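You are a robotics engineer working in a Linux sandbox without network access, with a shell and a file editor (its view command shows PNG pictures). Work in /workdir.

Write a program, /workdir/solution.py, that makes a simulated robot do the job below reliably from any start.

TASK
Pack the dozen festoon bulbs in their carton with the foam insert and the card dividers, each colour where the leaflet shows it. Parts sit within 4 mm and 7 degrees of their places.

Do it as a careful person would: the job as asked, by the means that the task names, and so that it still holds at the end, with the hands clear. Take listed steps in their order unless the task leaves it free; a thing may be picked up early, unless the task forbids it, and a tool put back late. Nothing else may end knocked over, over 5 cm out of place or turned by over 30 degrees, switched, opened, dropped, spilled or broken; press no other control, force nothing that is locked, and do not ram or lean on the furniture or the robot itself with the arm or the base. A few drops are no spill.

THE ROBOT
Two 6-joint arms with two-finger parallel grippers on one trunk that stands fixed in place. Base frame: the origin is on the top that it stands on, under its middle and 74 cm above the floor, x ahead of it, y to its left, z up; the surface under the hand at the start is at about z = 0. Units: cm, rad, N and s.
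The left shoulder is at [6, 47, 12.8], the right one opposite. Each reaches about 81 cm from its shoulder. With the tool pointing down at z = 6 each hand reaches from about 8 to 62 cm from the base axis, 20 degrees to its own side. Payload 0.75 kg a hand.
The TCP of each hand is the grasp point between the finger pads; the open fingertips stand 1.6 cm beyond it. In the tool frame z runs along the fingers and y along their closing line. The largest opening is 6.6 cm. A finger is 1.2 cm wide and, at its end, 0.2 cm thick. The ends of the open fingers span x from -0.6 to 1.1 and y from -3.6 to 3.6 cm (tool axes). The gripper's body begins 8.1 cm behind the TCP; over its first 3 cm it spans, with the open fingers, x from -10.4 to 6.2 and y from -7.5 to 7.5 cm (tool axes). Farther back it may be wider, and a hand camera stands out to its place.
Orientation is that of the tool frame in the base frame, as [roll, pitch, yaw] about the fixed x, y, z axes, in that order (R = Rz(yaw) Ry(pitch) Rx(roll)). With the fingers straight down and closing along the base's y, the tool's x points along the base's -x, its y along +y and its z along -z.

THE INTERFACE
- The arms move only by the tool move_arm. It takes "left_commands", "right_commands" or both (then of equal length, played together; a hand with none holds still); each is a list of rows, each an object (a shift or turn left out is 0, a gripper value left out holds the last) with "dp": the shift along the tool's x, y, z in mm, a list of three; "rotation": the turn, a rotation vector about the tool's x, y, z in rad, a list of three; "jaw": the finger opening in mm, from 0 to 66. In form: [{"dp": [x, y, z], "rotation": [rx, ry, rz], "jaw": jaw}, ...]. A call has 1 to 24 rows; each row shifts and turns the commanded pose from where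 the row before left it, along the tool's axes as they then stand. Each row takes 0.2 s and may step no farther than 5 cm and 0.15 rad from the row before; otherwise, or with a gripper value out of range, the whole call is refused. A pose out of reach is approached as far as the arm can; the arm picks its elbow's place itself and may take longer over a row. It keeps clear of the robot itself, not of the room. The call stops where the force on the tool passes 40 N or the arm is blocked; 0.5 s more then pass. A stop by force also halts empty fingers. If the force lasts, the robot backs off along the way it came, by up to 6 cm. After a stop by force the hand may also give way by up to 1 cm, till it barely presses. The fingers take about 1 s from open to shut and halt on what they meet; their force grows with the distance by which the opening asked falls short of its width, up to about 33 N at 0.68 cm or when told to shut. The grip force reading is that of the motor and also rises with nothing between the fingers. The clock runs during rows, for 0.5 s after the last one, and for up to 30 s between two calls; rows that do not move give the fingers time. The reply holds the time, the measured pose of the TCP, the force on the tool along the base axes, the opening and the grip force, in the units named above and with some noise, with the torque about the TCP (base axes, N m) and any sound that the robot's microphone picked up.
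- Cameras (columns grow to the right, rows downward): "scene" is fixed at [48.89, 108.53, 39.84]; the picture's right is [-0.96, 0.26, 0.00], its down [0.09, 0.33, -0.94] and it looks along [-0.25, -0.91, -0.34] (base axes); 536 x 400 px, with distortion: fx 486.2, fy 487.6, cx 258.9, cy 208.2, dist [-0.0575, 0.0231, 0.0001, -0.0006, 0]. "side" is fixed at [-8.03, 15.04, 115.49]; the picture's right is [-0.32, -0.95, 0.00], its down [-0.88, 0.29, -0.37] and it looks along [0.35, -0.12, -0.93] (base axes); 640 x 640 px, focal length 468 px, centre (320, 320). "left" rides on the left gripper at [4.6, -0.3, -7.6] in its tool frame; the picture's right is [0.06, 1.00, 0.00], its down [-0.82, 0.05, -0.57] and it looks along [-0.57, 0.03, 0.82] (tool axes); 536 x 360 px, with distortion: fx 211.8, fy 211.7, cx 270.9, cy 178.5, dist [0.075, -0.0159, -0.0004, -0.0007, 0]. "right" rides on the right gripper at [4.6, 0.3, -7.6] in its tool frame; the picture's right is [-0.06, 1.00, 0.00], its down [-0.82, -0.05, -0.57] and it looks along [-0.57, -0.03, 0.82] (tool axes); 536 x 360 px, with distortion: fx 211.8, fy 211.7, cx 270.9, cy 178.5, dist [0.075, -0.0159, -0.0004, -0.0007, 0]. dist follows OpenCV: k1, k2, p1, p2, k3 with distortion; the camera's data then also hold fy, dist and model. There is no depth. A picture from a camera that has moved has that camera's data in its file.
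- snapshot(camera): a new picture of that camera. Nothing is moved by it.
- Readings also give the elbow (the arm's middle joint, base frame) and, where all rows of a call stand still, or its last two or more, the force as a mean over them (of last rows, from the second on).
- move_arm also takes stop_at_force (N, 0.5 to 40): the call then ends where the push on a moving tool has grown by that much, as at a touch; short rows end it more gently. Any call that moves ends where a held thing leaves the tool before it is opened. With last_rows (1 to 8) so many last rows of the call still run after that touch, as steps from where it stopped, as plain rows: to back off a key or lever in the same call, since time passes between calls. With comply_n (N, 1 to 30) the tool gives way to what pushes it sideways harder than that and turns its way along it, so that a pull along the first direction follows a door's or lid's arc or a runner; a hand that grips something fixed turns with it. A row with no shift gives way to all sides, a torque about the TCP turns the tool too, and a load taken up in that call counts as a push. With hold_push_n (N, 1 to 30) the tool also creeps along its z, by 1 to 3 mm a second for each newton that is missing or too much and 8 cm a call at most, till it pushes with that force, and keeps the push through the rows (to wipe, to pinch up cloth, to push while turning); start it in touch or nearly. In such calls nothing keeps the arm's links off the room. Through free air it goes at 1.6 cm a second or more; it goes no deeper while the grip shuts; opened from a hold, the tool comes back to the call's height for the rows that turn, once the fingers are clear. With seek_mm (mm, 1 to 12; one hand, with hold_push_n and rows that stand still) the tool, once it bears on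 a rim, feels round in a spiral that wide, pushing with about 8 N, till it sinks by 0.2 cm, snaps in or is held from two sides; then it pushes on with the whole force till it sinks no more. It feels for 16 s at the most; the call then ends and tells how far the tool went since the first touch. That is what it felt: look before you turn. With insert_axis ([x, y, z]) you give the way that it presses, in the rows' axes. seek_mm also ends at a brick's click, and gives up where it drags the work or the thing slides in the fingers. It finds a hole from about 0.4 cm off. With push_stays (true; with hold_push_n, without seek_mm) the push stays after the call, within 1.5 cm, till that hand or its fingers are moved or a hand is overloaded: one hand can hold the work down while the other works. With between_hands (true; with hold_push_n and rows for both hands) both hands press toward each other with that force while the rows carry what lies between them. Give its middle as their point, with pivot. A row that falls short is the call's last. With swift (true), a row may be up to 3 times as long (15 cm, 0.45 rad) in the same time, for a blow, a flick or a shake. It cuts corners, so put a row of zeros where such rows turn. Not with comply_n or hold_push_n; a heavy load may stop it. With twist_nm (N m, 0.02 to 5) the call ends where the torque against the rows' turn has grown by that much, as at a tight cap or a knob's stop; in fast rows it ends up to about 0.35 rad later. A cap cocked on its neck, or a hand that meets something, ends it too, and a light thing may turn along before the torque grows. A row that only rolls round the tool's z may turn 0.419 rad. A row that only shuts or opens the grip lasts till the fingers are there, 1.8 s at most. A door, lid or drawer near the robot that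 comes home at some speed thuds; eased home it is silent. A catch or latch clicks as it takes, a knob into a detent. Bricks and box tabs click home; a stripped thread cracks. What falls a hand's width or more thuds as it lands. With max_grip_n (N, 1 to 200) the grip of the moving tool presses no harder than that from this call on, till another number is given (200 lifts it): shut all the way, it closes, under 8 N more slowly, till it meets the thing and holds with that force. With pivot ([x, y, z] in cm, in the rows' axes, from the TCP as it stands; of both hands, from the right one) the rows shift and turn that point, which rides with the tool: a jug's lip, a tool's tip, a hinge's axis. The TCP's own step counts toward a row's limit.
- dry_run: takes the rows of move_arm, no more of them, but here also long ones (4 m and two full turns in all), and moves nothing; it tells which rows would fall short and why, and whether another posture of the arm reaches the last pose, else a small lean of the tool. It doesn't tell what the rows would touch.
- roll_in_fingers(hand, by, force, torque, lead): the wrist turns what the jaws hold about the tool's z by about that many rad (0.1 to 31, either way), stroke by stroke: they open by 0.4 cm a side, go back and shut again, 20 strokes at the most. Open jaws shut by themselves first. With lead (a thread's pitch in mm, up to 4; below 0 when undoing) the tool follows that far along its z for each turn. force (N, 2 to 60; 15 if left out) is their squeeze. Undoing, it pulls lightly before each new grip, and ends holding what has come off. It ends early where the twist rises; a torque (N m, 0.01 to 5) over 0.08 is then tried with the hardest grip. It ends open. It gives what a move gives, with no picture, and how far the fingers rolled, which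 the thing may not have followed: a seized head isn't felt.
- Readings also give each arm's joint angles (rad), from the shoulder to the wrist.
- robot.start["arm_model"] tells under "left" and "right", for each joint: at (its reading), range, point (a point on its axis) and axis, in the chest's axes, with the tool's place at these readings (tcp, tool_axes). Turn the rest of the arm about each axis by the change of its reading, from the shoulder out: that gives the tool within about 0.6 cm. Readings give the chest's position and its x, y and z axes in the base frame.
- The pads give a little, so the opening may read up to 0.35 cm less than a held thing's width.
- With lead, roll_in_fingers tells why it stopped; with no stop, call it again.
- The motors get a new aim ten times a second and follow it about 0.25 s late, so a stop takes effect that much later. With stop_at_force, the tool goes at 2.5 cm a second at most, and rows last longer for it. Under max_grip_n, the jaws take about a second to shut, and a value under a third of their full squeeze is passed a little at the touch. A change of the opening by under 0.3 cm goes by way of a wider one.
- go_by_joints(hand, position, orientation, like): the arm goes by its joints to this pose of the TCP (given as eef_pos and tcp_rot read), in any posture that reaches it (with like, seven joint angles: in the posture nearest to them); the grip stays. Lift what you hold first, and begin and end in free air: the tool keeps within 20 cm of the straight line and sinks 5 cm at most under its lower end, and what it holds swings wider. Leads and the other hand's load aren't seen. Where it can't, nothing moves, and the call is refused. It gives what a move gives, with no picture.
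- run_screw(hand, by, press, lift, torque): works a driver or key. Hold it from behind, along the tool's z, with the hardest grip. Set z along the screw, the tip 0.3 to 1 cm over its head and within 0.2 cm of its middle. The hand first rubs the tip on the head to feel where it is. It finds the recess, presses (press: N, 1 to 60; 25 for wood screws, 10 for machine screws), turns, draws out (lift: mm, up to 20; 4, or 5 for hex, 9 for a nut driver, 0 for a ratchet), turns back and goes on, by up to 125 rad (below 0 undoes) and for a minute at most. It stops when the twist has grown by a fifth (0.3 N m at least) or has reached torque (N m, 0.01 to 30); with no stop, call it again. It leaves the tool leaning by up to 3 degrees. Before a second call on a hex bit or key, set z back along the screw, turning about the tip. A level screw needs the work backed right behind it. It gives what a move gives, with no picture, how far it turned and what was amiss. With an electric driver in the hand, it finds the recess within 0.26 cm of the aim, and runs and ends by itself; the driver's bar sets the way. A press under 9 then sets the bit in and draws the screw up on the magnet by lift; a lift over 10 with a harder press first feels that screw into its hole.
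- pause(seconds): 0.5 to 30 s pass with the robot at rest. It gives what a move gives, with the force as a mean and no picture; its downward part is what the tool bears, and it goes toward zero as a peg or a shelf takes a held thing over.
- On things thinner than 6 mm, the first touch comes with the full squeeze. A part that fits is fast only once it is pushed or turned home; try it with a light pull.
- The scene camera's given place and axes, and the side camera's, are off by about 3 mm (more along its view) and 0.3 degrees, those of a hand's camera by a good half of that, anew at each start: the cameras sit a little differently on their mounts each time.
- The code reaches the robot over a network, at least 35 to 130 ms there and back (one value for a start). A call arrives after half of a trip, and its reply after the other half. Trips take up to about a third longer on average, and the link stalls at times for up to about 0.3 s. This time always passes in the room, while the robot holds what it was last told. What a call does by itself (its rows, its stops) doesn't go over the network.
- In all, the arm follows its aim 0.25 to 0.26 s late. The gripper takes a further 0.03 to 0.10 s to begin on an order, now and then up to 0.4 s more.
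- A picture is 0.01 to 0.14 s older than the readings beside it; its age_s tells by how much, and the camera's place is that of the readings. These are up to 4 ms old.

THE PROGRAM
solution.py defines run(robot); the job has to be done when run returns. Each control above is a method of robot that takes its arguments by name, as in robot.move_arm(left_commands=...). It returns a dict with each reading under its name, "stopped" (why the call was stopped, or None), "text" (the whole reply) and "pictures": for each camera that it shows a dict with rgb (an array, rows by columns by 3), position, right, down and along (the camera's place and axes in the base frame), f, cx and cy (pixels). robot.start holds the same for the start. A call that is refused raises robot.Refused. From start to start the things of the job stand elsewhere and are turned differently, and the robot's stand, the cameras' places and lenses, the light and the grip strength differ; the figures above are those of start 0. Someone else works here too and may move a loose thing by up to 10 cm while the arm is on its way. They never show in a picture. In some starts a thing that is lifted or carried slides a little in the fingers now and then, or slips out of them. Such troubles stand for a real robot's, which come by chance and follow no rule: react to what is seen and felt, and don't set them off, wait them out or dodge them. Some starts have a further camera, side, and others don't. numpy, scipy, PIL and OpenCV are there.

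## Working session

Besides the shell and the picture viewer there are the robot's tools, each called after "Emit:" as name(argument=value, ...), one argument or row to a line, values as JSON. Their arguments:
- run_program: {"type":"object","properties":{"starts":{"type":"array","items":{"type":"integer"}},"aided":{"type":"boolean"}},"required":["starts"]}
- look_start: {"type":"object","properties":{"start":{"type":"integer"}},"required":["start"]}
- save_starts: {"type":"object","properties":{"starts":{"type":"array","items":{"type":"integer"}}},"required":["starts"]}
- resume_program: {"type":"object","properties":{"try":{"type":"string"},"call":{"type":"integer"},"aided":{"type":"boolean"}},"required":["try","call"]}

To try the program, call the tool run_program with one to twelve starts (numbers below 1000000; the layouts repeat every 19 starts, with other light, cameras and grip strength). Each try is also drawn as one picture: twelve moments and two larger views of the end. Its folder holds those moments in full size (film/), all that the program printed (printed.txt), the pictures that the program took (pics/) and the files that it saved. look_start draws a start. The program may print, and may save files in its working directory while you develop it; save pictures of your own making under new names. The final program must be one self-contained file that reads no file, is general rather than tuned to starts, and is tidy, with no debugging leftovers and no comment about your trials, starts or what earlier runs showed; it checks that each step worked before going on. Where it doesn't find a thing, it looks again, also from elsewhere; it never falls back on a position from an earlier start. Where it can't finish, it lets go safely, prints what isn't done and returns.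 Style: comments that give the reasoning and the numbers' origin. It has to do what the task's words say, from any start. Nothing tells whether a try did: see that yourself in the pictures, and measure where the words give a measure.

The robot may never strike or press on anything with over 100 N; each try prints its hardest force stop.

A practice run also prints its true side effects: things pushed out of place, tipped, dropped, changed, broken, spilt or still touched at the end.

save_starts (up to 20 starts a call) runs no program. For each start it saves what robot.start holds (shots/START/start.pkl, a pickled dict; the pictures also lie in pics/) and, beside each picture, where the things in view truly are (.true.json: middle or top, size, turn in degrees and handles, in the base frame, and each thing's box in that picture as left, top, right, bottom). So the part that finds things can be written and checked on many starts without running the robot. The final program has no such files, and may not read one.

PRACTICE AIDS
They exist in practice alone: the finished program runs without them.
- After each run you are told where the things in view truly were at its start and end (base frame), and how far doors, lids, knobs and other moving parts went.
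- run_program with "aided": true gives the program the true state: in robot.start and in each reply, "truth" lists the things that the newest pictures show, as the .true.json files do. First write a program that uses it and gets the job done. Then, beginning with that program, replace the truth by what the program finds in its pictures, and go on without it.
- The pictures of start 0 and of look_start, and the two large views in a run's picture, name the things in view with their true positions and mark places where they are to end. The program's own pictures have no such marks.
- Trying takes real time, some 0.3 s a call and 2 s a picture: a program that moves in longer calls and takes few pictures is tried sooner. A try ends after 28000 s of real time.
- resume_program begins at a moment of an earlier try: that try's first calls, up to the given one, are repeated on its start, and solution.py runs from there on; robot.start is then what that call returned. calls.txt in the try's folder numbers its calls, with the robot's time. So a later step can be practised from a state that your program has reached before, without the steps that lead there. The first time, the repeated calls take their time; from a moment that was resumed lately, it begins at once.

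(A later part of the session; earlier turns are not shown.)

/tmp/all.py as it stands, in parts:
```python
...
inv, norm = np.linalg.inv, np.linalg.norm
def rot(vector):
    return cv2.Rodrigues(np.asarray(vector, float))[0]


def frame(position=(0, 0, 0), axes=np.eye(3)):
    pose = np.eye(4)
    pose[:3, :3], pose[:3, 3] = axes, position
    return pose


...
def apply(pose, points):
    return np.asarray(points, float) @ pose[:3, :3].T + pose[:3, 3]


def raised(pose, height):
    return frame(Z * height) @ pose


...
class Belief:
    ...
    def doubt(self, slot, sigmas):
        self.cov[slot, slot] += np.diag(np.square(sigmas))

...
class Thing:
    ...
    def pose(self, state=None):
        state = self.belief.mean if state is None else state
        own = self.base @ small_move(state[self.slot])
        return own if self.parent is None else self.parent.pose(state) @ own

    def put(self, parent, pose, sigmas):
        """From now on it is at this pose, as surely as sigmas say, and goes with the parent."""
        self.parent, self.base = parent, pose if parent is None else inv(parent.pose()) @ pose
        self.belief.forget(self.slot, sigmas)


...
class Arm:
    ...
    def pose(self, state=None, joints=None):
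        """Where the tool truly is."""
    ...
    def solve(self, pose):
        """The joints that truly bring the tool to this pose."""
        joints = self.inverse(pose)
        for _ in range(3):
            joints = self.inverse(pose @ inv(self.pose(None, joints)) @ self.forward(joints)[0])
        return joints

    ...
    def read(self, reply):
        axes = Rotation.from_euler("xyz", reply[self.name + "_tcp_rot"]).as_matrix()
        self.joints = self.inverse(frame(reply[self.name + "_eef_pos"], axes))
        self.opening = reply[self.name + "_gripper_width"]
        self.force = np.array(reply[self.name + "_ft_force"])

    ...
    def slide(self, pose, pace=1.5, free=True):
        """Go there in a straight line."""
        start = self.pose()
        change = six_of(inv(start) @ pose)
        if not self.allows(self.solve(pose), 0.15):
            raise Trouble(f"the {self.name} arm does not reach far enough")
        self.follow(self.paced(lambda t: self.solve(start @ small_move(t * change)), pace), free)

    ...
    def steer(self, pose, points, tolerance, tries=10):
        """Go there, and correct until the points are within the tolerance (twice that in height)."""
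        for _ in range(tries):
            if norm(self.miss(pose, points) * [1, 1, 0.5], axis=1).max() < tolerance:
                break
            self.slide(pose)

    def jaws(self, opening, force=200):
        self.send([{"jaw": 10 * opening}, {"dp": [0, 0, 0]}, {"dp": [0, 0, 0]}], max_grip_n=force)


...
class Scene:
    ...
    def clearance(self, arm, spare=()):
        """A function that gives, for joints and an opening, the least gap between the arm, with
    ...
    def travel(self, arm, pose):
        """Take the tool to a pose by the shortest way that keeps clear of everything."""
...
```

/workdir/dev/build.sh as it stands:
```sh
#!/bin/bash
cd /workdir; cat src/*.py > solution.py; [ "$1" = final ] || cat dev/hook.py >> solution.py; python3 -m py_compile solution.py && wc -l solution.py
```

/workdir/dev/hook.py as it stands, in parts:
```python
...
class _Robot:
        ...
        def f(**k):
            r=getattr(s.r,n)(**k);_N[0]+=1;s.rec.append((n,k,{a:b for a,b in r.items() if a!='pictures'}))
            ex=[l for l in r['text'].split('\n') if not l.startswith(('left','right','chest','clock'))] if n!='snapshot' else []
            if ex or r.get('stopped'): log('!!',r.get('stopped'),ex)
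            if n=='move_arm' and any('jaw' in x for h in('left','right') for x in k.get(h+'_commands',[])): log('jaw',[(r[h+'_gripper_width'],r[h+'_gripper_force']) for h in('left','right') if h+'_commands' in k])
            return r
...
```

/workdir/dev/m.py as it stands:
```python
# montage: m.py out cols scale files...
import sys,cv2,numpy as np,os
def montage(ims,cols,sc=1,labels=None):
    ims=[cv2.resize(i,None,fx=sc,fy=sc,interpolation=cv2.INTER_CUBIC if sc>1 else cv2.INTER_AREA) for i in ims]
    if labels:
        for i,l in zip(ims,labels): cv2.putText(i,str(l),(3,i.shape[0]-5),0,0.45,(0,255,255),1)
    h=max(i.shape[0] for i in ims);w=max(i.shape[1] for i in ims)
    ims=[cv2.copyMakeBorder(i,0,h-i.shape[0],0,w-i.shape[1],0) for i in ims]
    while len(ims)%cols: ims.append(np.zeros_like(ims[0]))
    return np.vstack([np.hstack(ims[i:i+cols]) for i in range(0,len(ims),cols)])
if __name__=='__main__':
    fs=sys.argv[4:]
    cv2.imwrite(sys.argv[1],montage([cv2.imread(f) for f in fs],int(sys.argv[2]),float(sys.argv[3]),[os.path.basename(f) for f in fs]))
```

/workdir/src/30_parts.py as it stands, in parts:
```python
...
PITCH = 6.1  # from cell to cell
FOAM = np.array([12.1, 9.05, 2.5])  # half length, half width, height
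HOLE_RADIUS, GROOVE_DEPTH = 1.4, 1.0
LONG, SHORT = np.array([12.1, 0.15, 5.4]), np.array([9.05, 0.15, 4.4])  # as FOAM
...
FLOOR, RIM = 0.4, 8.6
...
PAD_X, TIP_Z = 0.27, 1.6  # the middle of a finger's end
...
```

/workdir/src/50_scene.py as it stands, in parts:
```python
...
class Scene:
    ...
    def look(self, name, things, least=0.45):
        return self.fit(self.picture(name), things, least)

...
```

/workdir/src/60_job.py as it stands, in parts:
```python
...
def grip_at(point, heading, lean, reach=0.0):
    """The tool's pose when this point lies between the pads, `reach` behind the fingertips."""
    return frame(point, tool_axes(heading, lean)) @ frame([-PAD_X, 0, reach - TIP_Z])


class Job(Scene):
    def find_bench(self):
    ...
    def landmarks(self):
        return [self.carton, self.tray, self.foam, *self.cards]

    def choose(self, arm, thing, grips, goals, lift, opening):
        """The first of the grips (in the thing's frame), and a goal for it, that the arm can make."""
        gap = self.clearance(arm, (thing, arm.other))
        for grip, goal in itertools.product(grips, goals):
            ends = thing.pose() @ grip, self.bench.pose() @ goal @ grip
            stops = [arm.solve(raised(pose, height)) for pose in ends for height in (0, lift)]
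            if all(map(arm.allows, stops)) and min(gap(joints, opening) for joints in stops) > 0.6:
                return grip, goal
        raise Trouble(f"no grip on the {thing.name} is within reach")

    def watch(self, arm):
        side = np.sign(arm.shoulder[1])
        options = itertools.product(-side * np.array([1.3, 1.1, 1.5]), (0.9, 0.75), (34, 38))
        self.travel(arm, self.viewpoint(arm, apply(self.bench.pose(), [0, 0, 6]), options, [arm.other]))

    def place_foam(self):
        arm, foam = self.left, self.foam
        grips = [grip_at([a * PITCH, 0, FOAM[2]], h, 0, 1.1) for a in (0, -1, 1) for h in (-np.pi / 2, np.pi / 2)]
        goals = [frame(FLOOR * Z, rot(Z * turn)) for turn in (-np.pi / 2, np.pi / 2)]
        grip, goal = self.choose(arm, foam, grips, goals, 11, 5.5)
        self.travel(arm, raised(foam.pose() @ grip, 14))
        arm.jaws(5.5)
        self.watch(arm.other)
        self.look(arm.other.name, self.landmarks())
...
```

```bash
cd /workdir; sed -i 's/GROOVE_DEPTH = 1.4, 1.0/GROOVE_DEPTH = 1.43, 1.0/' src/30_parts.py; python3 - <<'E'
p='src/60_job.py';s=open(p).read()
a=s.index("    def choose(");b=s.index("    def watch")
s=s[:a]+'''    def choose(self, arm, thing, grips, goals, opening):
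        """The first of the grips (in the thing's frame), and a goal for it, that the arm can make."""
        gap = self.clearance(arm, (thing, arm.other))
        for grip, goal in itertools.product(grips, goals):
            ends = thing.pose(), self.bench.pose() @ goal
            stops = [arm.solve(raised(pose, height) @ grip) for pose in ends for height in (0, RIM + 2 - pose[2, 3])]
            if all(map(arm.allows, stops)) and min(gap(joints, opening) for joints in stops) > 0.6:
                return grip, goal
        return None

'''+s[b:]
a=s.index("    def place_foam(")
s=s[:a]+'''    def move_part(self, arm, part, grip, goal, opening, stages):
        size = part.shape.boxes[0][1]
        self.watch(arm.other)
        self.travel(arm, raised(part.pose() @ grip, RIM + 2 - part.pose()[2, 3]))
        arm.jaws(6.6)
        self.look(arm.other.name, self.landmarks())
        self.look(arm.name, self.landmarks())
        tips = np.array([[PAD_X, side * opening / 2, TIP_Z] for side in (-1, 1)])
        arm.slide(raised(part.pose() @ grip, 4.5))
        self.look(arm.name, self.landmarks())
        arm.jaws(opening)
        arm.steer(raised(part.pose() @ grip, 2.3), tips, 0.15)
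        arm.steer(part.pose() @ grip, tips, 0.08)
        self.look(arm.name, self.landmarks())
        arm.jaws(0, 20)
        part.put(arm, part.pose(), [0.15, 0.15, 0.15, 0.02, 0.02, 0.02])
        arm.held = part
        self.look(arm.name, self.landmarks())
        arm.slide(raised(arm.pose(), 4), 1)
        arm.slide(raised(arm.pose(), RIM + 3 - part.pose()[2, 3]))
        self.belief.doubt(part.slot, [0.1, 0.1, 0.1, 0.01, 0.03, 0.01])
        self.look(arm.name, self.landmarks())
        self.look("scene", self.landmarks())
        corners = size * np.array(list(itertools.product((-1, 1), (-1, 1), (0,))))
        self.travel(arm, raised(self.bench.pose() @ goal, RIM + 2 - goal[2, 3]) @ inv(part.pose()) @ arm.pose())
        for level in (RIM + 1.5, RIM + 0.6, RIM - 0.5, *stages, goal[2, 3]):
            in_hand = inv(arm.pose()) @ part.pose()
            arm.steer(raised(self.bench.pose() @ goal, level - goal[2, 3]) @ inv(in_hand), apply(in_hand, corners), 0.1, 6 if level > RIM else 3)
            self.belief.doubt(part.slot, [0.03, 0.01, 0.03, 0.003, 0.01, 0.003])
            self.look(arm.name, self.landmarks())
            self.look(arm.other.name, self.landmarks())
        arm.jaws(opening)
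        arm.held = None
        part.put(self.bench, part.pose(), [0.1, 0.1, 0.2, 0.02, 0.02, 0.01])
        arm.slide(raised(arm.pose(), RIM + 2 - goal[2, 3]))
        arm.jaws(6.6)
        self.look(arm.name, self.landmarks())
        self.look(arm.other.name, self.landmarks())

    def place_foam(self):
        grips = [grip_at([a * PITCH, b * PITCH, FOAM[2]], h, 0, 1.1)
                 for b in (0, -1, 1) for a in (0, -1, 1) for h in (-np.pi / 2, np.pi / 2)]
        goals = [frame(FLOOR * Z, rot(Z * turn)) for turn in (-np.pi / 2, np.pi / 2)]
        self.move_part(self.left, self.foam, *self.choose(self.left, self.foam, grips, goals, 5.5), 5.5, [1.2])

    def place_cards(self):
        for card, x in zip(self.cards, (0.5, -0.5)):
            grips = [grip_at([-a * PITCH, 0, LONG[2]], 0, lean, 1.7) for a in (0.5, 1.5) for lean in (0.3, 0.45)]
            goal = frame([x * PITCH, 0, FLOOR + FOAM[2] - GROOVE_DEPTH], rot(-Z * np.pi / 2))
            self.move_part(self.left, card, *self.choose(self.left, card, grips, [goal], 1.6), 1.6, [3.4, 2.5])
        for card, y in zip(self.cards[2:], (-1, 0, 1)):
            grips = [grip_at([0, 0, SHORT[2]], 0, lean, 1.7) for lean in (0.3, 0.45, 0.55)]
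            goal, relay = (frame([0, k * PITCH, FLOOR + FOAM[2]]) for k in (y, 1))
            plan = self.choose(self.left, card, grips, [goal], 1.6)
            self.move_part(self.left, card, *(plan or self.choose(self.left, card, grips, [relay], 1.6)), 1.6, [7.2, 6, 4.5])
            if not plan:
                self.move_part(self.right, card, *self.choose(self.right, card, grips, [goal], 1.6), 1.6, [7.2, 6, 4.5])


def run(robot):
    job = Job(robot)
    job.find_bench()
    job.place_foam()
    job.place_cards()
'''
open(p,'w').write(s)
E
dev/build.sh
```

```text
1135 solution.py
```

Emit:
run_program(
  starts=[0,8],
  aided=true,
)

```text
start 0: the program ran to its end; ended at 411 s after 330 calls; force stops 0; side effects: none; picture: runs/010_start0/film.png
truly, at the start (base frame, cm): foam insert middle [38.5, 52.2, 1.3], turned 163.0 degrees; long divider middle [31.0, 24.6, 3.5], turned 0.0 degrees; long divider middle [31.0, 21.0, 3.5], turned 0.0 degrees; short divider middle [31.0, 35.4, 3.0], turned 0.0 degrees; short divider middle [31.0, 31.8, 3.0], turned 0.0 degrees; short divider middle [31.0, 28.2, 3.0], turned 0.0 degrees; red festoon bulb middle [22.3, -34.2, 4.3], turned 90.0 degrees; yellow festoon bulb middle [20.8, -43.0, 3.9], turned 1.0 degrees; green festoon bulb middle [41.5, -43.0, 3.9], turned 172.0 degrees; blue festoon bulb middle [55.9, -23.5, 3.9], turned 120.0 degrees; green festoon bulb middle [10.7, -7.8, 3.9], turned 179.0 degrees; blue festoon bulb middle [47.3, -32.6, 3.9], turned 39.0 degrees; red festoon bulb middle [33.3, -44.3, 3.9], turned 79.0 degrees; yellow festoon bulb middle [5.2, -30.0, 3.9], turned -33.0 degrees; yellow festoon bulb middle [7.4, -15.5, 3.9], turned -114.0 degrees; red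 festoon bulb middle [15.8, 9.6, 3.9], turned -91.0 degrees
truly, at the end (base frame, cm): foam insert middle [31.1, 2.9, 1.7], turned -90.0 degrees; long divider middle [28.1, 3.2, 4.6], turned -90.0 degrees; long divider middle [34.2, 3.2, 4.6], turned -90.0 degrees; short divider middle [31.1, 9.4, 5.1], turned 0.0 degrees; short divider middle [31.2, 3.2, 5.1], turned 0.0 degrees; short divider middle [31.2, -2.9, 5.1], turned 0.0 degrees; red festoon bulb middle [22.3, -34.2, 4.3], turned 90.0 degrees; yellow festoon bulb middle [20.8, -43.0, 3.9], turned 1.0 degrees; green festoon bulb middle [41.5, -43.0, 3.9], turned 172.0 degrees; blue festoon bulb middle [55.9, -23.5, 3.9], turned 120.0 degrees; green festoon bulb middle [10.7, -7.8, 3.9], turned 179.0 degrees; blue festoon bulb middle [47.3, -32.6, 3.9], turned 39.0 degrees; red festoon bulb middle [33.3, -44.3, 3.9], turned 79.0 degrees; yellow festoon bulb middle [5.2, -30.0, 3.9], turned -33.0 degrees; yellow festoon bulb middle [7.4, -15.5, 3.9], turned -114.0 degrees; red festoon bulb middle [15.8, 9.6, 3.9], turned -91.0 degrees
calls 330 real 577 s

start 8: the program ran to its end; ended at 0 s after 0 calls; force stops 0; side effects: none; picture: runs/010_start8/film.png
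truly, at the start (base frame, cm): foam insert middle [35.9, 42.3, 1.3], turned 46.0 degrees; long divider middle [36.0, 14.6, 3.5], turned 0.0 degrees; long divider middle [36.0, 11.0, 3.5], turned 0.0 degrees; short divider middle [36.0, 25.4, 3.0], turned 0.0 degrees; short divider middle [36.0, 21.8, 3.0], turned 0.0 degrees; short divider middle [36.0, 18.2, 3.0], turned 0.0 degrees; red festoon bulb middle [57.2, -31.8, 3.9], turned -86.0 degrees; yellow festoon bulb middle [45.5, -52.0, 3.9], turned -172.0 degrees; green festoon bulb middle [56.1, -40.0, 3.9], turned -146.0 degrees; blue festoon bulb middle [38.8, -51.8, 3.9], turned -89.0 degrees; green festoon bulb middle [21.6, -52.4, 3.9], turned 82.0 degrees; blue festoon bulb middle [33.2, -24.4, 3.9], turned 129.0 degrees; red festoon bulb middle [15.9, -18.0, 3.9], turned 17.0 degrees; yellow festoon bulb middle [34.1, -37.0, 4.3], turned 59.0 degrees; yellow festoon bulb middle [18.2, 5.1, 3.9], turned 61.0 degrees; red festoon bulb middle [25.1, -23.5, 3.9], turned -100.0 degrees
truly, at the end (base frame, cm): foam insert middle [35.9, 42.3, 1.3], turned 46.0 degrees; long divider middle [36.0, 14.6, 3.5], turned 0.0 degrees; long divider middle [36.0, 11.0, 3.5], turned 0.0 degrees; short divider middle [36.0, 25.4, 3.0], turned 0.0 degrees; short divider middle [36.0, 21.8, 3.0], turned 0.0 degrees; short divider middle [36.0, 18.2, 3.0], turned 0.0 degrees; red festoon bulb middle [57.2, -31.8, 3.9], turned -86.0 degrees; yellow festoon bulb middle [45.5, -52.0, 3.9], turned -172.0 degrees; green festoon bulb middle [56.1, -40.0, 3.9], turned -146.0 degrees; blue festoon bulb middle [38.8, -51.8, 3.9], turned -89.0 degrees; green festoon bulb middle [21.6, -52.4, 3.9], turned 82.0 degrees; blue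 festoon bulb middle [33.2, -24.4, 3.9], turned 129.0 degrees; red festoon bulb middle [15.9, -18.0, 3.9], turned 17.0 degrees; yellow festoon bulb middle [34.1, -37.0, 4.3], turned 59.0 degrees; yellow festoon bulb middle [18.2, 5.1, 3.9], turned 61.0 degrees; red festoon bulb middle [25.1, -23.5, 3.9], turned -100.0 degrees
Traceback (most recent call last):
  File "solution.py", line 1131, in run
    try: _run(R)
         ~~~~^^^
  File "solution.py", line 1067, in run
    job.place_foam()
    ~~~~~~~~~~~~~~^^
  File "solution.py", line 1103, in g
    try: return f(self,*a,**k)
                ~^^^^^^^^^^^^^
  File "solution.py", line 1048, in place_foam
    self.move_part(self.left, self.foam, *self.choose(self.left, self.foam, grips, goals, 5.5), 5.5, [1.2])
    ~~~~~~~~~~~~~~^^^^^^^^^^^^^^^^^^^^^^^^^^^^^^^^^^^^^^^^^^^^^^^^^^^^^^^^^^^^^^^^^^^^^^^^^^^^^^^^^^^^^^^^^
TypeError: Value after * must be an iterable, not NoneType

calls 0 real 4 s
```

```bash
cd /workdir; grep -v ' mv ' runs/010_start0/log.txt | awk '$1>55 && $1<120 || $1>285' | sed 's/  */ /g; s/| right[^|]*//; s/| left[^|]*//' | cut -c1-170
```

```text
 56 FIT left car0.92 foa0.97 lon0.93 lon0.94 sho0.97 sho1.00 sho0.93 fin0.89 
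 58 FIT left car0.90 foa0.98 lon0.93 lon0.99 sho0.97 sho1.00 sho0.86 fin0.73 
 59 jaw [(1.58, 0.0)]
 62 steer 3 miss [ 0.06 -0.06 0.11] max 0.14 F [-2.9 6.1 -2. ]
 69 steer 7 miss [0.01 0.06 0.04] max 0.08 F [ 0. -1.3 -3. ]
 70 FIT left lon0.95 lon1.00 sho1.00 fin0.18 
 71 jaw [(0.19, 20.4)]
 72 FIT left car0.78 lon0.94 lon1.00 sho1.00 fin0.30 | long [-0.02 17.94 0.95 0.88 0.79 0.12] d[-0. -0.08 0.13] 0.93
 75 FIT left car0.98 foa0.96 lon0.94 lon1.00 sho1.00 sho1.00 sho0.90 fin0.74 | long [-0.03 18.03 11.67 1.44 4.53 0.2 ] d[-0. -0.02 0.22] 3.58
 76 FIT scene car0.64 tra0.25 lon0.54 lon0.69 sho0.82 sho0.82 sho0.66 | long [-0.01 18.1 11.49 2.08 0.67 -0.02] d[ 0.01 0.07 -0.18] 3.91
 76 > travel left t=106
 80 steer 2 miss [-0.02 0.02 0.04] max 0.07 F [ 1.7 -2.3 3.8]
 81 FIT left car0.78 tra0.33 foa1.00 lon0.74 fin0.52 | long [ 3.05 0.02 10.05 0.14 0.17 -90.12] d[-0.02 0.03 -0. ] 0.21
 82 FIT right car0.70 foa0.90 lon0.75 lon0.64 sho0.91 sho0.14 sho0.47 fin0.78 | long [ 2.9 0.02 10.01 -1.35 0.12 -90.12] d[-0.15 0. -0.04] 1.49
 87 steer 5 miss [-0.06 -0.05 0.11] max 0.17 F [-0.5 1.6 -4.1]
 88 FIT left car0.99 tra0.56 foa0.99 lon0.66 fin0.57 | long [ 3.14 0.07 9.11 -0.34 0.18 -90.16] d[0.03 0.02 0.02] 0.17
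 89 FIT right car0.74 foa0.91 lon0.68 lon0.69 sho0.91 sho0.18 sho0.50 fin0.78 | long [ 3.13 0.07 9.1 -0.33 0.13 -90.18] d[-0.01 0.01 -0.02] 0.05
 92 steer 3 miss [-0.07 0.11 -0.29] max 0.38 F [0.5 0.1 0. ]
 93 FIT left car0.98 tra0.44 foa1.00 lon0.83 fin0.59 | long [ 3.14 -0.12 8.38 0.24 -0.48 -90.03] d[ 0.02 -0.01 -0.02] 0.20
 94 FIT right car0.72 foa0.89 lon0.67 lon0.50 sho0.91 sho0.18 sho0.50 fin0.78 | long [ 3.14 -0.12 8.37 0.28 -0.49 -90.04] d[ 0. -0. -0.01] 0.05
 97 steer 3 miss [ 0.02 0.02 -0.12] max 0.16 F [ 0.3 -1.3 2.5]
 98 FIT left car0.93 foa1.00 lon0.78 fin0.52 | long [ 3.05 0.08 3.51 -0.04 -0.19 -89.91] d[ 0.01 0.1 -0. ] 0.09
 99 FIT right car0.72 foa0.85 lon0.58 lon0.57 sho0.82 sho0.19 sho0.47 fin0.78 | long [ 3.02 0.08 3.49 -0.18 -0.03 -89.93] d[-0.02 -0. -0.02] 0.22
 101 steer 2 miss [-0.01 0.01 0.13] max 0.16 F [-2. 1.6 1.8]
 102 FIT left car0.74 foa0.99 lon0.81 fin0.52 | long [ 2.99 -0.04 2.39 0.14 -0.24 -90.08] d[-0.06 -0.03 0.02] 0.16
 103 FIT right car0.72 foa0.85 lon0.52 lon0.65 sho1.00 sho0.19 sho0.50 fin0.79 | long [ 2.99 -0.04 2.39 0.1 -0.37 -90.06] d[-0. 0.01 -0. ] 0.14
 106 steer 3 miss [-0.05 0.07 -0.16] max 0.23 F [-0.4 -1.1 8.8]
 107 FIT left car0.57 foa0.99 lon0.83 fin0.52 | long [ 3.05 -0.06 2.08 0.05 -0.4 -90.05] d[-0.05 0.01 0.02] 0.18
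 108 FIT right car0.75 foa0.85 lon0.42 lon0.67 sho1.00 sho0.22 sho0.50 fin0.78 | long [ 3.05 -0.05 2.08 0.02 -0.37 -90.02] d[-0. 0. -0.] 0.05
 109 jaw [(1.62, 0.1)]
 111 jaw [(6.59, 0.1)]
 112 FIT left car0.92 tra0.60 foa0.98 lon1.00 fin0.56 
 113 FIT right car0.74 foa0.90 lon0.59 lon0.67 sho0.93 sho0.29 sho0.48 fin0.79 
 113 > choose left long divider 1.6 t=162
 113 > move_part left long divider 1.6 t=162
 113 > watch right t=162
 113 > travel right t=162
 114 > travel left t=163
 117 jaw [(6.59, 0.0)]
 118 FIT right car0.72 foa0.93 lon0.54 lon0.67 sho0.86 sho0.21 sho0.48 fin0.69 
 119 FIT left car0.93 foa0.95 lon0.57 lon0.98 sho0.94 sho0.95 sho1.00 fin0.91 
 286 FIT right car0.77 foa0.26 lon0.76 lon0.52 sho0.78 sho0.75 sho0.52 fin0.85 
 287 FIT left sho0.98 fin1.00 
 289 FIT left sho1.00 fin0.98 
 290 jaw [(1.58, 0.1)]
 291 steer 1 miss [ 0.03 0.04 -0.13] max 0.15 F [ 0.1 -1.3 3.9]
 292 steer 1 miss [-0.06 -0.01 -0.04] max 0.07 F [ 0.5 -0.2 4. ]
 293 FIT left sho0.69 fin0.56 
 294 jaw [(0.19, 20.4)]
 295 FIT left sho0.72 fin0.65 | short [ 0.02 32.44 0.93 1.24 0.12 0.04] d[ 0. -0.02 0.08] 0.21
 298 FIT left sho0.80 fin0.87 | short [-0.21 32.8 11.39 2.01 0.36 0.69] d[-0.02 -0.01 0. ] 0.60
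 299 FIT scene car0.58 tra0.38 lon0.90 lon0.88 sho0.50 sho0.45 sho0.68 | short [-0.18 32.82 11.33 2.27 0.81 0.74] d[ 0.03 0.03 -0.07] 0.53
 299 > travel left t=503
 302 steer 2 miss [-0.02 0.04 0.04] max 0.08 F [ 1.5 -2.8 3.6]
 303 FIT left car0.91 foa0.55 lon0.56 lon0.00 sho0.77 sho0.97 sho0.85 fin0.53 | short [-0.13 6.08 10.07 0.16 -0.22 0.16] d[-0.15 0.02 0.02] 0.37
 304 FIT right car0.77 foa0.14 lon0.63 lon0.56 sho0.81 sho0.63 sho0.17 fin0.75 | short [-0.13 6.08 10.08 0.16 -0.22 0.17] d[ 0. -0. 0.] 0.01
 305 steer 1 miss [-0. 0.03 -0.08] max 0.09 F [ 0.2 -1.6 2.9]
 306 FIT left car0.93 foa0.52 lon0.54 lon0.21 sho0.78 sho0.89 sho0.75 fin0.60 | short [-0.01 6.08 9.28 0.07 -0.1 0.09] d[-0.01 0.01 0.01] 0.06
 307 FIT right car0.79 foa0.14 lon0.57 lon0.50 sho0.77 sho0.67 sho0.12 fin0.72 | short [-0.01 6.07 9.28 0.08 -0.1 0.09] d[ 0. -0. 0.] 0.01
 309 steer 2 miss [-0.06 0.04 0.04] max 0.09 F [ 0. -1.8 3.2]
 310 FIT left car0.96 foa0.36 lon0.61 lon0.58 sho0.80 sho0.81 sho0.79 fin0.47 | short [-0.01 6.08 8.09 -0.01 0.06 0. ] d[-0.06 0.02 0.04] 0.10
 311 FIT right car0.77 foa0.00 lon0.60 lon0.48 sho0.77 sho0.70 sho0.23 fin0.74 | short [-0.01 6.08 8.1 -0.01 0.06 0.01] d[ 0. -0. 0.] 0.00
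 312 steer 1 miss [ 0. -0.01 -0.07] max 0.09 F [ 0.5 -2.7 4.3]
 313 FIT left car0.70 foa0.37 lon0.57 lon0.61 sho0.74 sho0.76 sho0.89 fin0.66 | short [ 0. 6.1 7.27 0.05 0.33 -0.03] d[ 0.01 -0.01 -0. ] 0.25
 314 FIT right car0.77 foa0.00 lon0.54 lon0.55 sho0.77 sho0.78 sho0.25 fin0.74 | short [ 0. 6.1 7.28 0.05 0.33 -0.02] d[ 0. -0. 0.] 0.00
 315 steer 1 miss [-0.02 0.03 -0.01] max 0.09 F [ 0.4 -1.8 3.2]
 316 FIT left car0.94 foa0.20 lon0.55 sho0.60 sho0.78 sho0.87 fin0.57 | short [-0.01 6.06 6. 0.04 0.46 0.03] d[-0.04 -0. -0. ] 0.13
 317 FIT right car0.78 foa0.00 lon0.55 lon0.56 sho0.77 sho0.77 sho0.33 fin0.74 | short [-0.01 6.06 6. 0.04 0.46 0.03] d[ 0. -0. 0.] 0.00
 318 steer 1 miss [ 0. -0.08 -0.04] max 0.11 F [ 1.3 -1.4 3.1]
 319 FIT left car0.89 foa0.12 lon0.20 sho0.12 sho0.77 sho0.93 fin0.36 | short [-0.01 6.13 4.57 -0.03 -0.39 0.11] d[-0. -0.05 0.03] 0.25
 320 FIT right car0.74 lon0.43 lon0.12 sho0.34 sho0.67 sho0.23 fin0.74 | short [-0.01 6.13 4.57 -0.02 -0.39 0.11] d[-0. -0. 0.] 0.01
 323 steer 3 miss [-0.14 0.21 -0.8 ] max 0.96 F [-4.9 4.7 24.6]
 324 FIT left car0.83 foa0.40 lon0.21 sho0.00 sho0.80 sho0.88 fin0.28 | short [ 0.14 5.91 3.64 -0.71 -1.06 -0.24] d[-0.01 0.02 -0.06] 0.37
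 325 FIT right car0.74 lon0.35 lon0.36 sho0.65 sho0.63 sho0.20 fin0.74 | short [ 0.14 5.91 3.64 -0.71 -1.06 -0.24] d[-0. -0. 0.] 0.00
 326 jaw [(1.62, 0.1)]
 328 jaw [(6.59, 0.0)]
 329 FIT left car0.74 foa0.50 lon0.63 lon0.40 sho0.00 sho0.13 sho0.94 fin0.61 
 330 FIT right car0.69 lon0.61 lon0.75 sho0.62 sho0.67 sho0.27 fin0.74 
 330 END robot [-30.64 -3.36 -0. 0. -0. -0. ]
 330 END bench [0. 0. 0. 0. 0. 0.]
 330 END carton [ 0. 0. -0. 0. 0. -0.]
 330 END tray [ 0.05 0.1 -0.02 0.02 0.04 -0.25]
 330 END long divider [ 3.02 -0.04 1.96 -0.81 -0.3 -90.21]
 330 END long divider [ -2.91 0.04 1.29 2.75 0.96 -89.66]
 330 END short divider [-0.07 -6.2 2.95 0.22 -0.03 -0.07]
 330 END short divider [ 0.02 -0.02 2.96 0.26 0.06 -0.04]
 330 END short divider [-0.2 6.44 1.95 1.15 0.81 0.05]
 330 END leaflet [ 18.28 -0.02 0.69 -0.45 -59.39 0.13]
 330 END foam insert [ -0.02 -0.08 0.42 -0.04 -0.02 -90.05]
 330 bench [30.64 3.36 0. -0. 0. 0. ]
```

```bash
cd /workdir; python3 dev/m.py v/a.png 3 0.55 runs/010_start0/o0{081,082,107,112,313,319,324,325,329}*.jpg; grep steer runs/010_start0/log.txt | awk '$1>160' | sed 's/  */ /g' | awk '{print}' | cut -c1-70 | paste - - 
```

```text
 162 steer 3 miss [-0.05 0.26 -0.26] max 0.45 F [ 1.9 -4. 15. ]	 179 steer 1 miss [ 0.07 0.03 -0.19] max 0.21 F [ 0.2 -0.6 4. ]
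 181 steer 2 miss [0.01 0.03 0.05] max 0.06 F [ 3. -4.5 0.4]	 191 steer 2 miss [0.02 0.01 0.08] max 0.12 F [-3. 6.9 -1.4]
 194 steer 1 miss [0. 0.07 0.03] max 0.09 F [ 3.6 -10. 2.1]	 199 steer 3 miss [-0.01 -0.07 0.6 ] max 0.64 F [ 2.3 -6.5 -1.9]
 202 steer 1 miss [-0.03 -0.03 -0.08] max 0.10 F [ 6.4 -14.6 1.5]	 206 steer 2 miss [-0.01 0.03 -0.06] max 0.12 F [ 1.1 -0.7 -1.4]
 211 steer 3 miss [-0.06 0.01 -0.45] max 0.51 F [-4.3 11. -1.7]	 216 steer 3 miss [-0.09 0.21 -0.7 ] max 0.84 F [ 0.1 -5.3 19.4]
 232 steer 1 miss [ 0.04 0.09 -0.22] max 0.24 F [ 0.5 -0.7 3.9]	 234 steer 2 miss [-0. 0.01 0.08] max 0.08 F [-0.8 -0.2 2.1]
 245 steer 3 miss [-0.02 0.03 0.11] max 0.13 F [ 0.3 -1.4 2. ]	 251 steer 4 miss [-0.08 0. 0.05] max 0.10 F [-4.5 9.2 -2.8]
 256 steer 3 miss [-0.02 -0.02 0.08] max 0.10 F [ 1.2 -1.8 2.2]	 260 steer 2 miss [-0.01 -0.06 0.14] max 0.16 F [ 0.8 -2.7 3.9]
 265 steer 3 miss [ 0.04 -0.12 0.14] max 0.20 F [-2.1 5.2 -3.2]	 270 steer 3 miss [0.05 0.02 0.2 ] max 0.22 F [-0.4 2.1 -1.6]
 275 steer 3 miss [-0.08 0.11 -0.15] max 0.24 F [-2. 6.3 2.3]	 291 steer 1 miss [ 0.03 0.04 -0.13] max 0.15 F [ 0.1 -1.3 3.9]
 292 steer 1 miss [-0.06 -0.01 -0.04] max 0.07 F [ 0.5 -0.2 4. ]	 302 steer 2 miss [-0.02 0.04 0.04] max 0.08 F [ 1.5 -2.8 3.6]
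 305 steer 1 miss [-0. 0.03 -0.08] max 0.09 F [ 0.2 -1.6 2.9]	 309 steer 2 miss [-0.06 0.04 0.04] max 0.09 F [ 0. -1.8 3.2]
 312 steer 1 miss [ 0. -0.01 -0.07] max 0.09 F [ 0.5 -2.7 4.3]	 315 steer 1 miss [-0.02 0.03 -0.01] max 0.09 F [ 0.4 -1.8 3.2]
 318 steer 1 miss [ 0. -0.08 -0.04] max 0.11 F [ 1.3 -1.4 3.1]	 323 steer 3 miss [-0.14 0.21 -0.8 ] max 0.96 F [-4.9 4.7 24.6]
```

View /workdir/v/a.png

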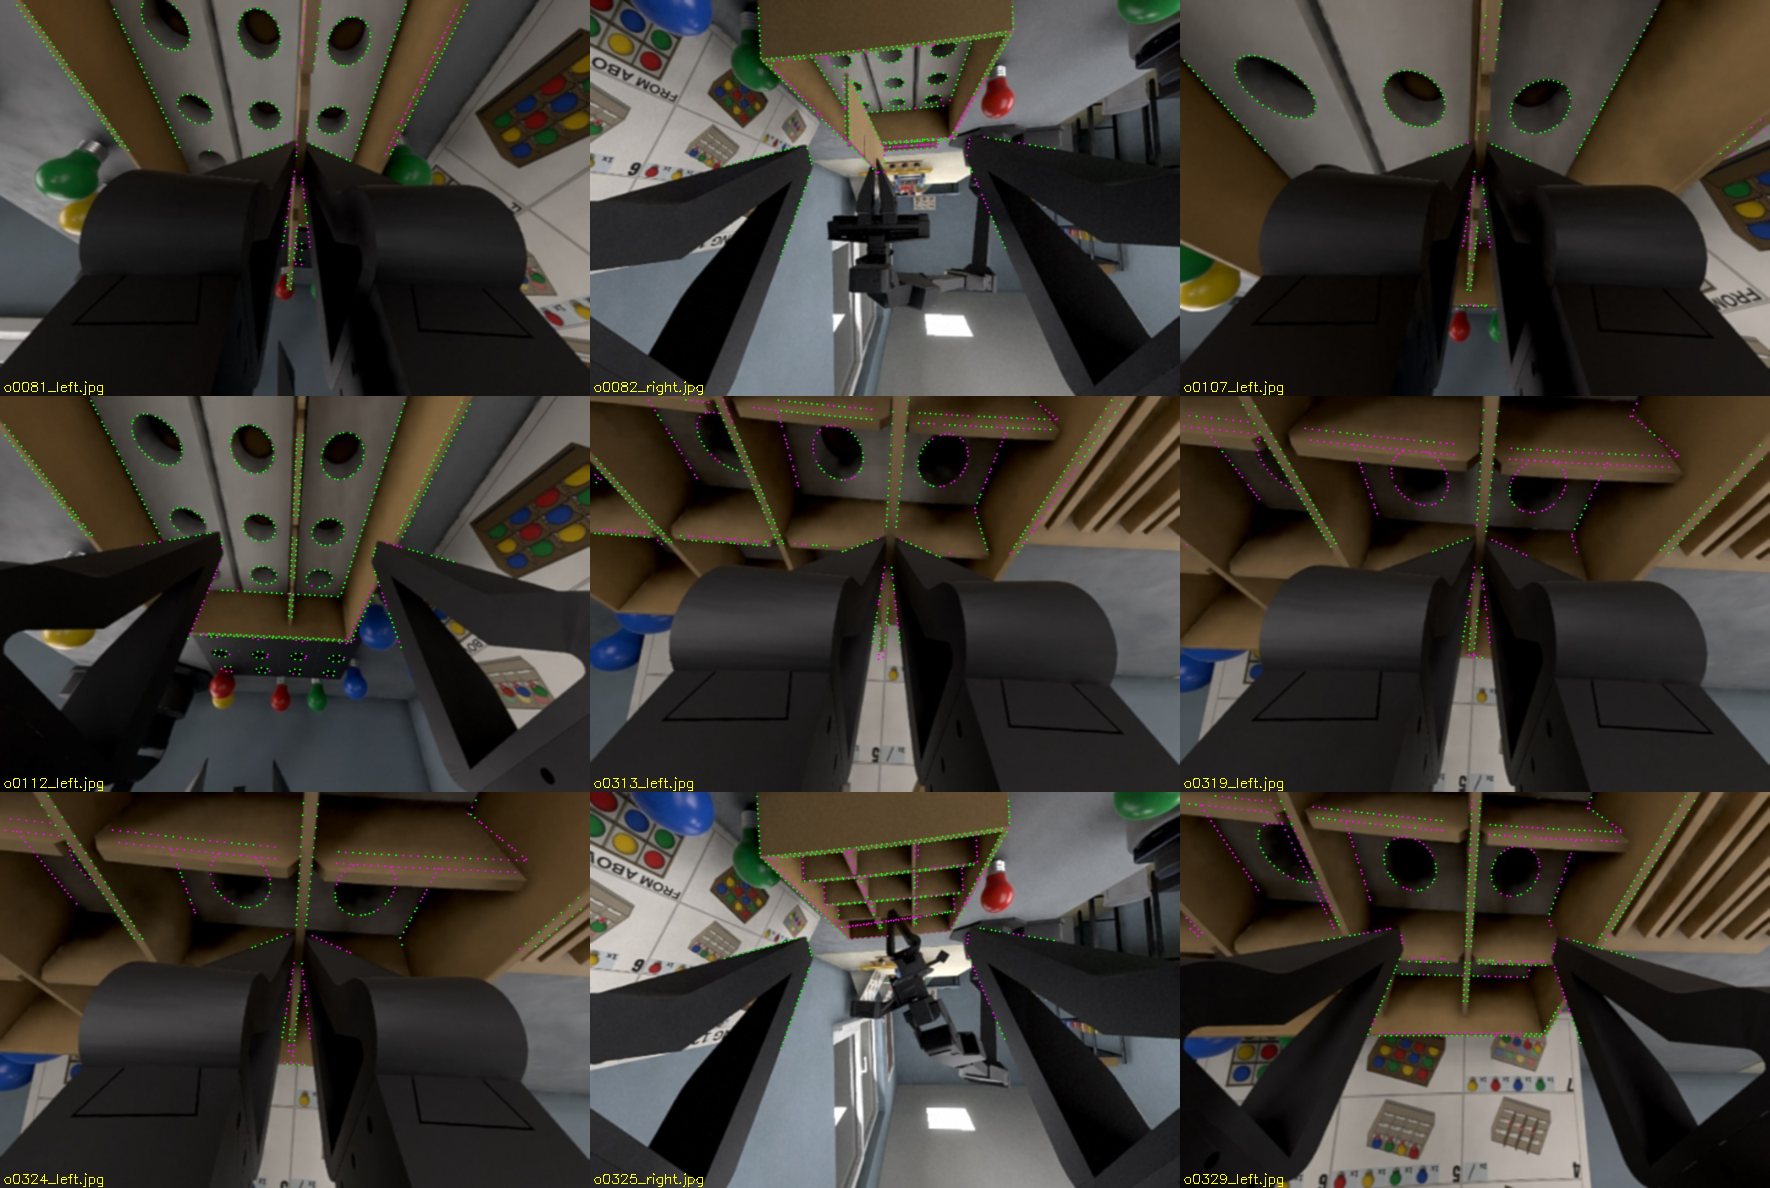

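```bash
cd /workdir; grep -v ' mv ' runs/010_start0/log.txt | awk '$1>128 && $1<170' | sed 's/  */ /g; s/| right[^|]*//; s/| left[^|]*//' | cut -c1-150; python3 - <<'E'
import cv2,glob,sys
sys.path.insert(0,'dev')
from m import montage
fs=[f for f in sorted(glob.glob('runs/010_start0/o*right.jpg')) if int(f[-14:-10]) in range(138,146) or int(f[-14:-10]) in (164,165,170,171,193,304,247)]
cv2.imwrite('v/a.png',montage([cv2.imread(f)[60:380,280:800] for f in fs[:6]],3,1.1,[f[-14:] for f in fs]))
E
```

```text
 130 FIT left car0.91 foa0.97 lon0.60 lon0.86 sho1.00 sho1.00 sho0.97 fin0.83 | long [-0.16 21.97 11.45 1.38 0.32 0.52] d[-0.04 0. -0. ] 0.31
 131 FIT scene car0.56 tra0.29 lon0.77 sho0.53 sho0.75 sho0.67 | long [-0.03 22.03 11.45 1.95 0.58 0.53] d[0.13 0.05 0. ] 0.62
 131 > travel left t=184
 139 steer 6 miss [ 0.04 -0.02 0.1 ] max 0.16 F [ 0.5 -1.3 -0.3]
 140 FIT left car0.96 tra0.33 foa0.98 lon0.39 lon0.76 fin0.59 | long [ -3.07 0.16 10.06 -0.4 0.24 -90.42] d[0.02 0.14 0.06] 0.57
 141 FIT right car0.77 foa0.95 lon0.48 lon0.65 sho0.88 sho0.44 sho0.45 fin0.74 | long [ -3.06 0.16 10.06 -0.31 0.33 -90.39] d[ 0.01 -0. 0. ] 0.13
 144 steer 3 miss [0.02 0.04 0.03] max 0.08 F [ 0.3 -1.4 2.4]
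 145 FIT left car0.98 tra0.30 foa0.98 lon0.44 lon0.82 fin0.59 | long [ -3.07 -0.01 9.19 -0.06 -0.37 -90.07] d[0.01 0.03 0.02] 0.31
 146 FIT right car0.76 foa0.94 lon0.55 lon0.69 sho0.69 sho0.27 sho0.48 fin0.74 | long [ -3.04 -0.01 9.18 0.04 -0. -89.94] d[ 0.03 0. -0. ] 0.40
 148 steer 2 miss [ 0.03 0.04 -0. ] max 0.05 F [ 1.9 -0.5 3.2]
 149 FIT left car0.78 tra0.30 foa0.99 lon0.93 lon0.69 fin0.59 | long [ -3.13 -0.02 8.03 0.08 -0.11 -89.95] d[-0.05 0.02 -0.07] 0.22
 150 FIT right car0.76 foa0.90 lon0.62 lon0.68 sho0.58 sho0.41 sho0.42 fin0.76 | long [ -3.11 -0.04 8.02 0.27 0.22 -89.92] d[ 0.02 -0.01 -0.01] 0.38
 152 steer 2 miss [ 0.01 -0.07 0.11] max 0.14 F [-0.1 -0.4 2.1]
 153 FIT left car0.96 foa1.00 lon0.94 lon0.70 fin0.52 | long [ -3.09 0.07 3.29 0.05 -0.08 -90.18] d[-0.03 -0. -0. ] 0.22
 154 FIT right car0.71 foa0.83 lon0.67 lon0.93 sho0.69 sho0.36 sho0.50 fin0.74 | long [ -3.08 0.07 3.29 -0.07 0.5 -90.02] d[ 0. -0. -0.01] 0.62
 157 steer 3 miss [ 0.02 -0.03 0.09] max 0.10 F [-3.6 5.2 -0.3]
 158 FIT left car0.94 foa0.99 lon0.74 lon0.73 fin0.57 | long [ -3.05 0.03 2.43 0.12 0.36 -89.94] d[ 0.02 -0. 0.02] 0.35
 159 FIT right car0.73 foa0.84 lon0.48 lon0.89 sho0.60 sho0.38 sho0.45 fin0.74 | long [ -3.05 0.03 2.44 0.15 0.32 -89.95] d[-0. -0. 0.] 0.05
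 162 steer 3 miss [-0.05 0.26 -0.26] max 0.45 F [ 1.9 -4. 15. ]
 163 FIT left car0.81 foa1.00 lon0.80 lon0.73 fin0.57 | long [ -2.94 -0.23 2.23 0.09 0.76 -90.09] d[0.06 0.02 0.07] 1.26
 164 FIT right car0.74 foa0.82 lon0.52 lon1.00 sho0.62 sho0.40 sho0.50 fin0.75 | long [ -2.94 -0.23 2.23 0.08 0.86 -90.07] d[ 0. 0. -0.] 0.11
 165 jaw [(1.62, 0.0)]
 167 jaw [(6.59, 0.0)]
 168 FIT left car0.85 tra0.68 foa0.95 lon0.57 lon0.43 fin0.58 
 169 FIT right car0.72 foa0.88 lon0.55 lon0.62 sho0.61 sho0.36 sho0.48 fin0.75 
 169 > choose left short divider 1.6 t=252
 169 > move_part left short divider 1.6 t=252
 169 > watch right t=252
 169 > travel right t=252
```

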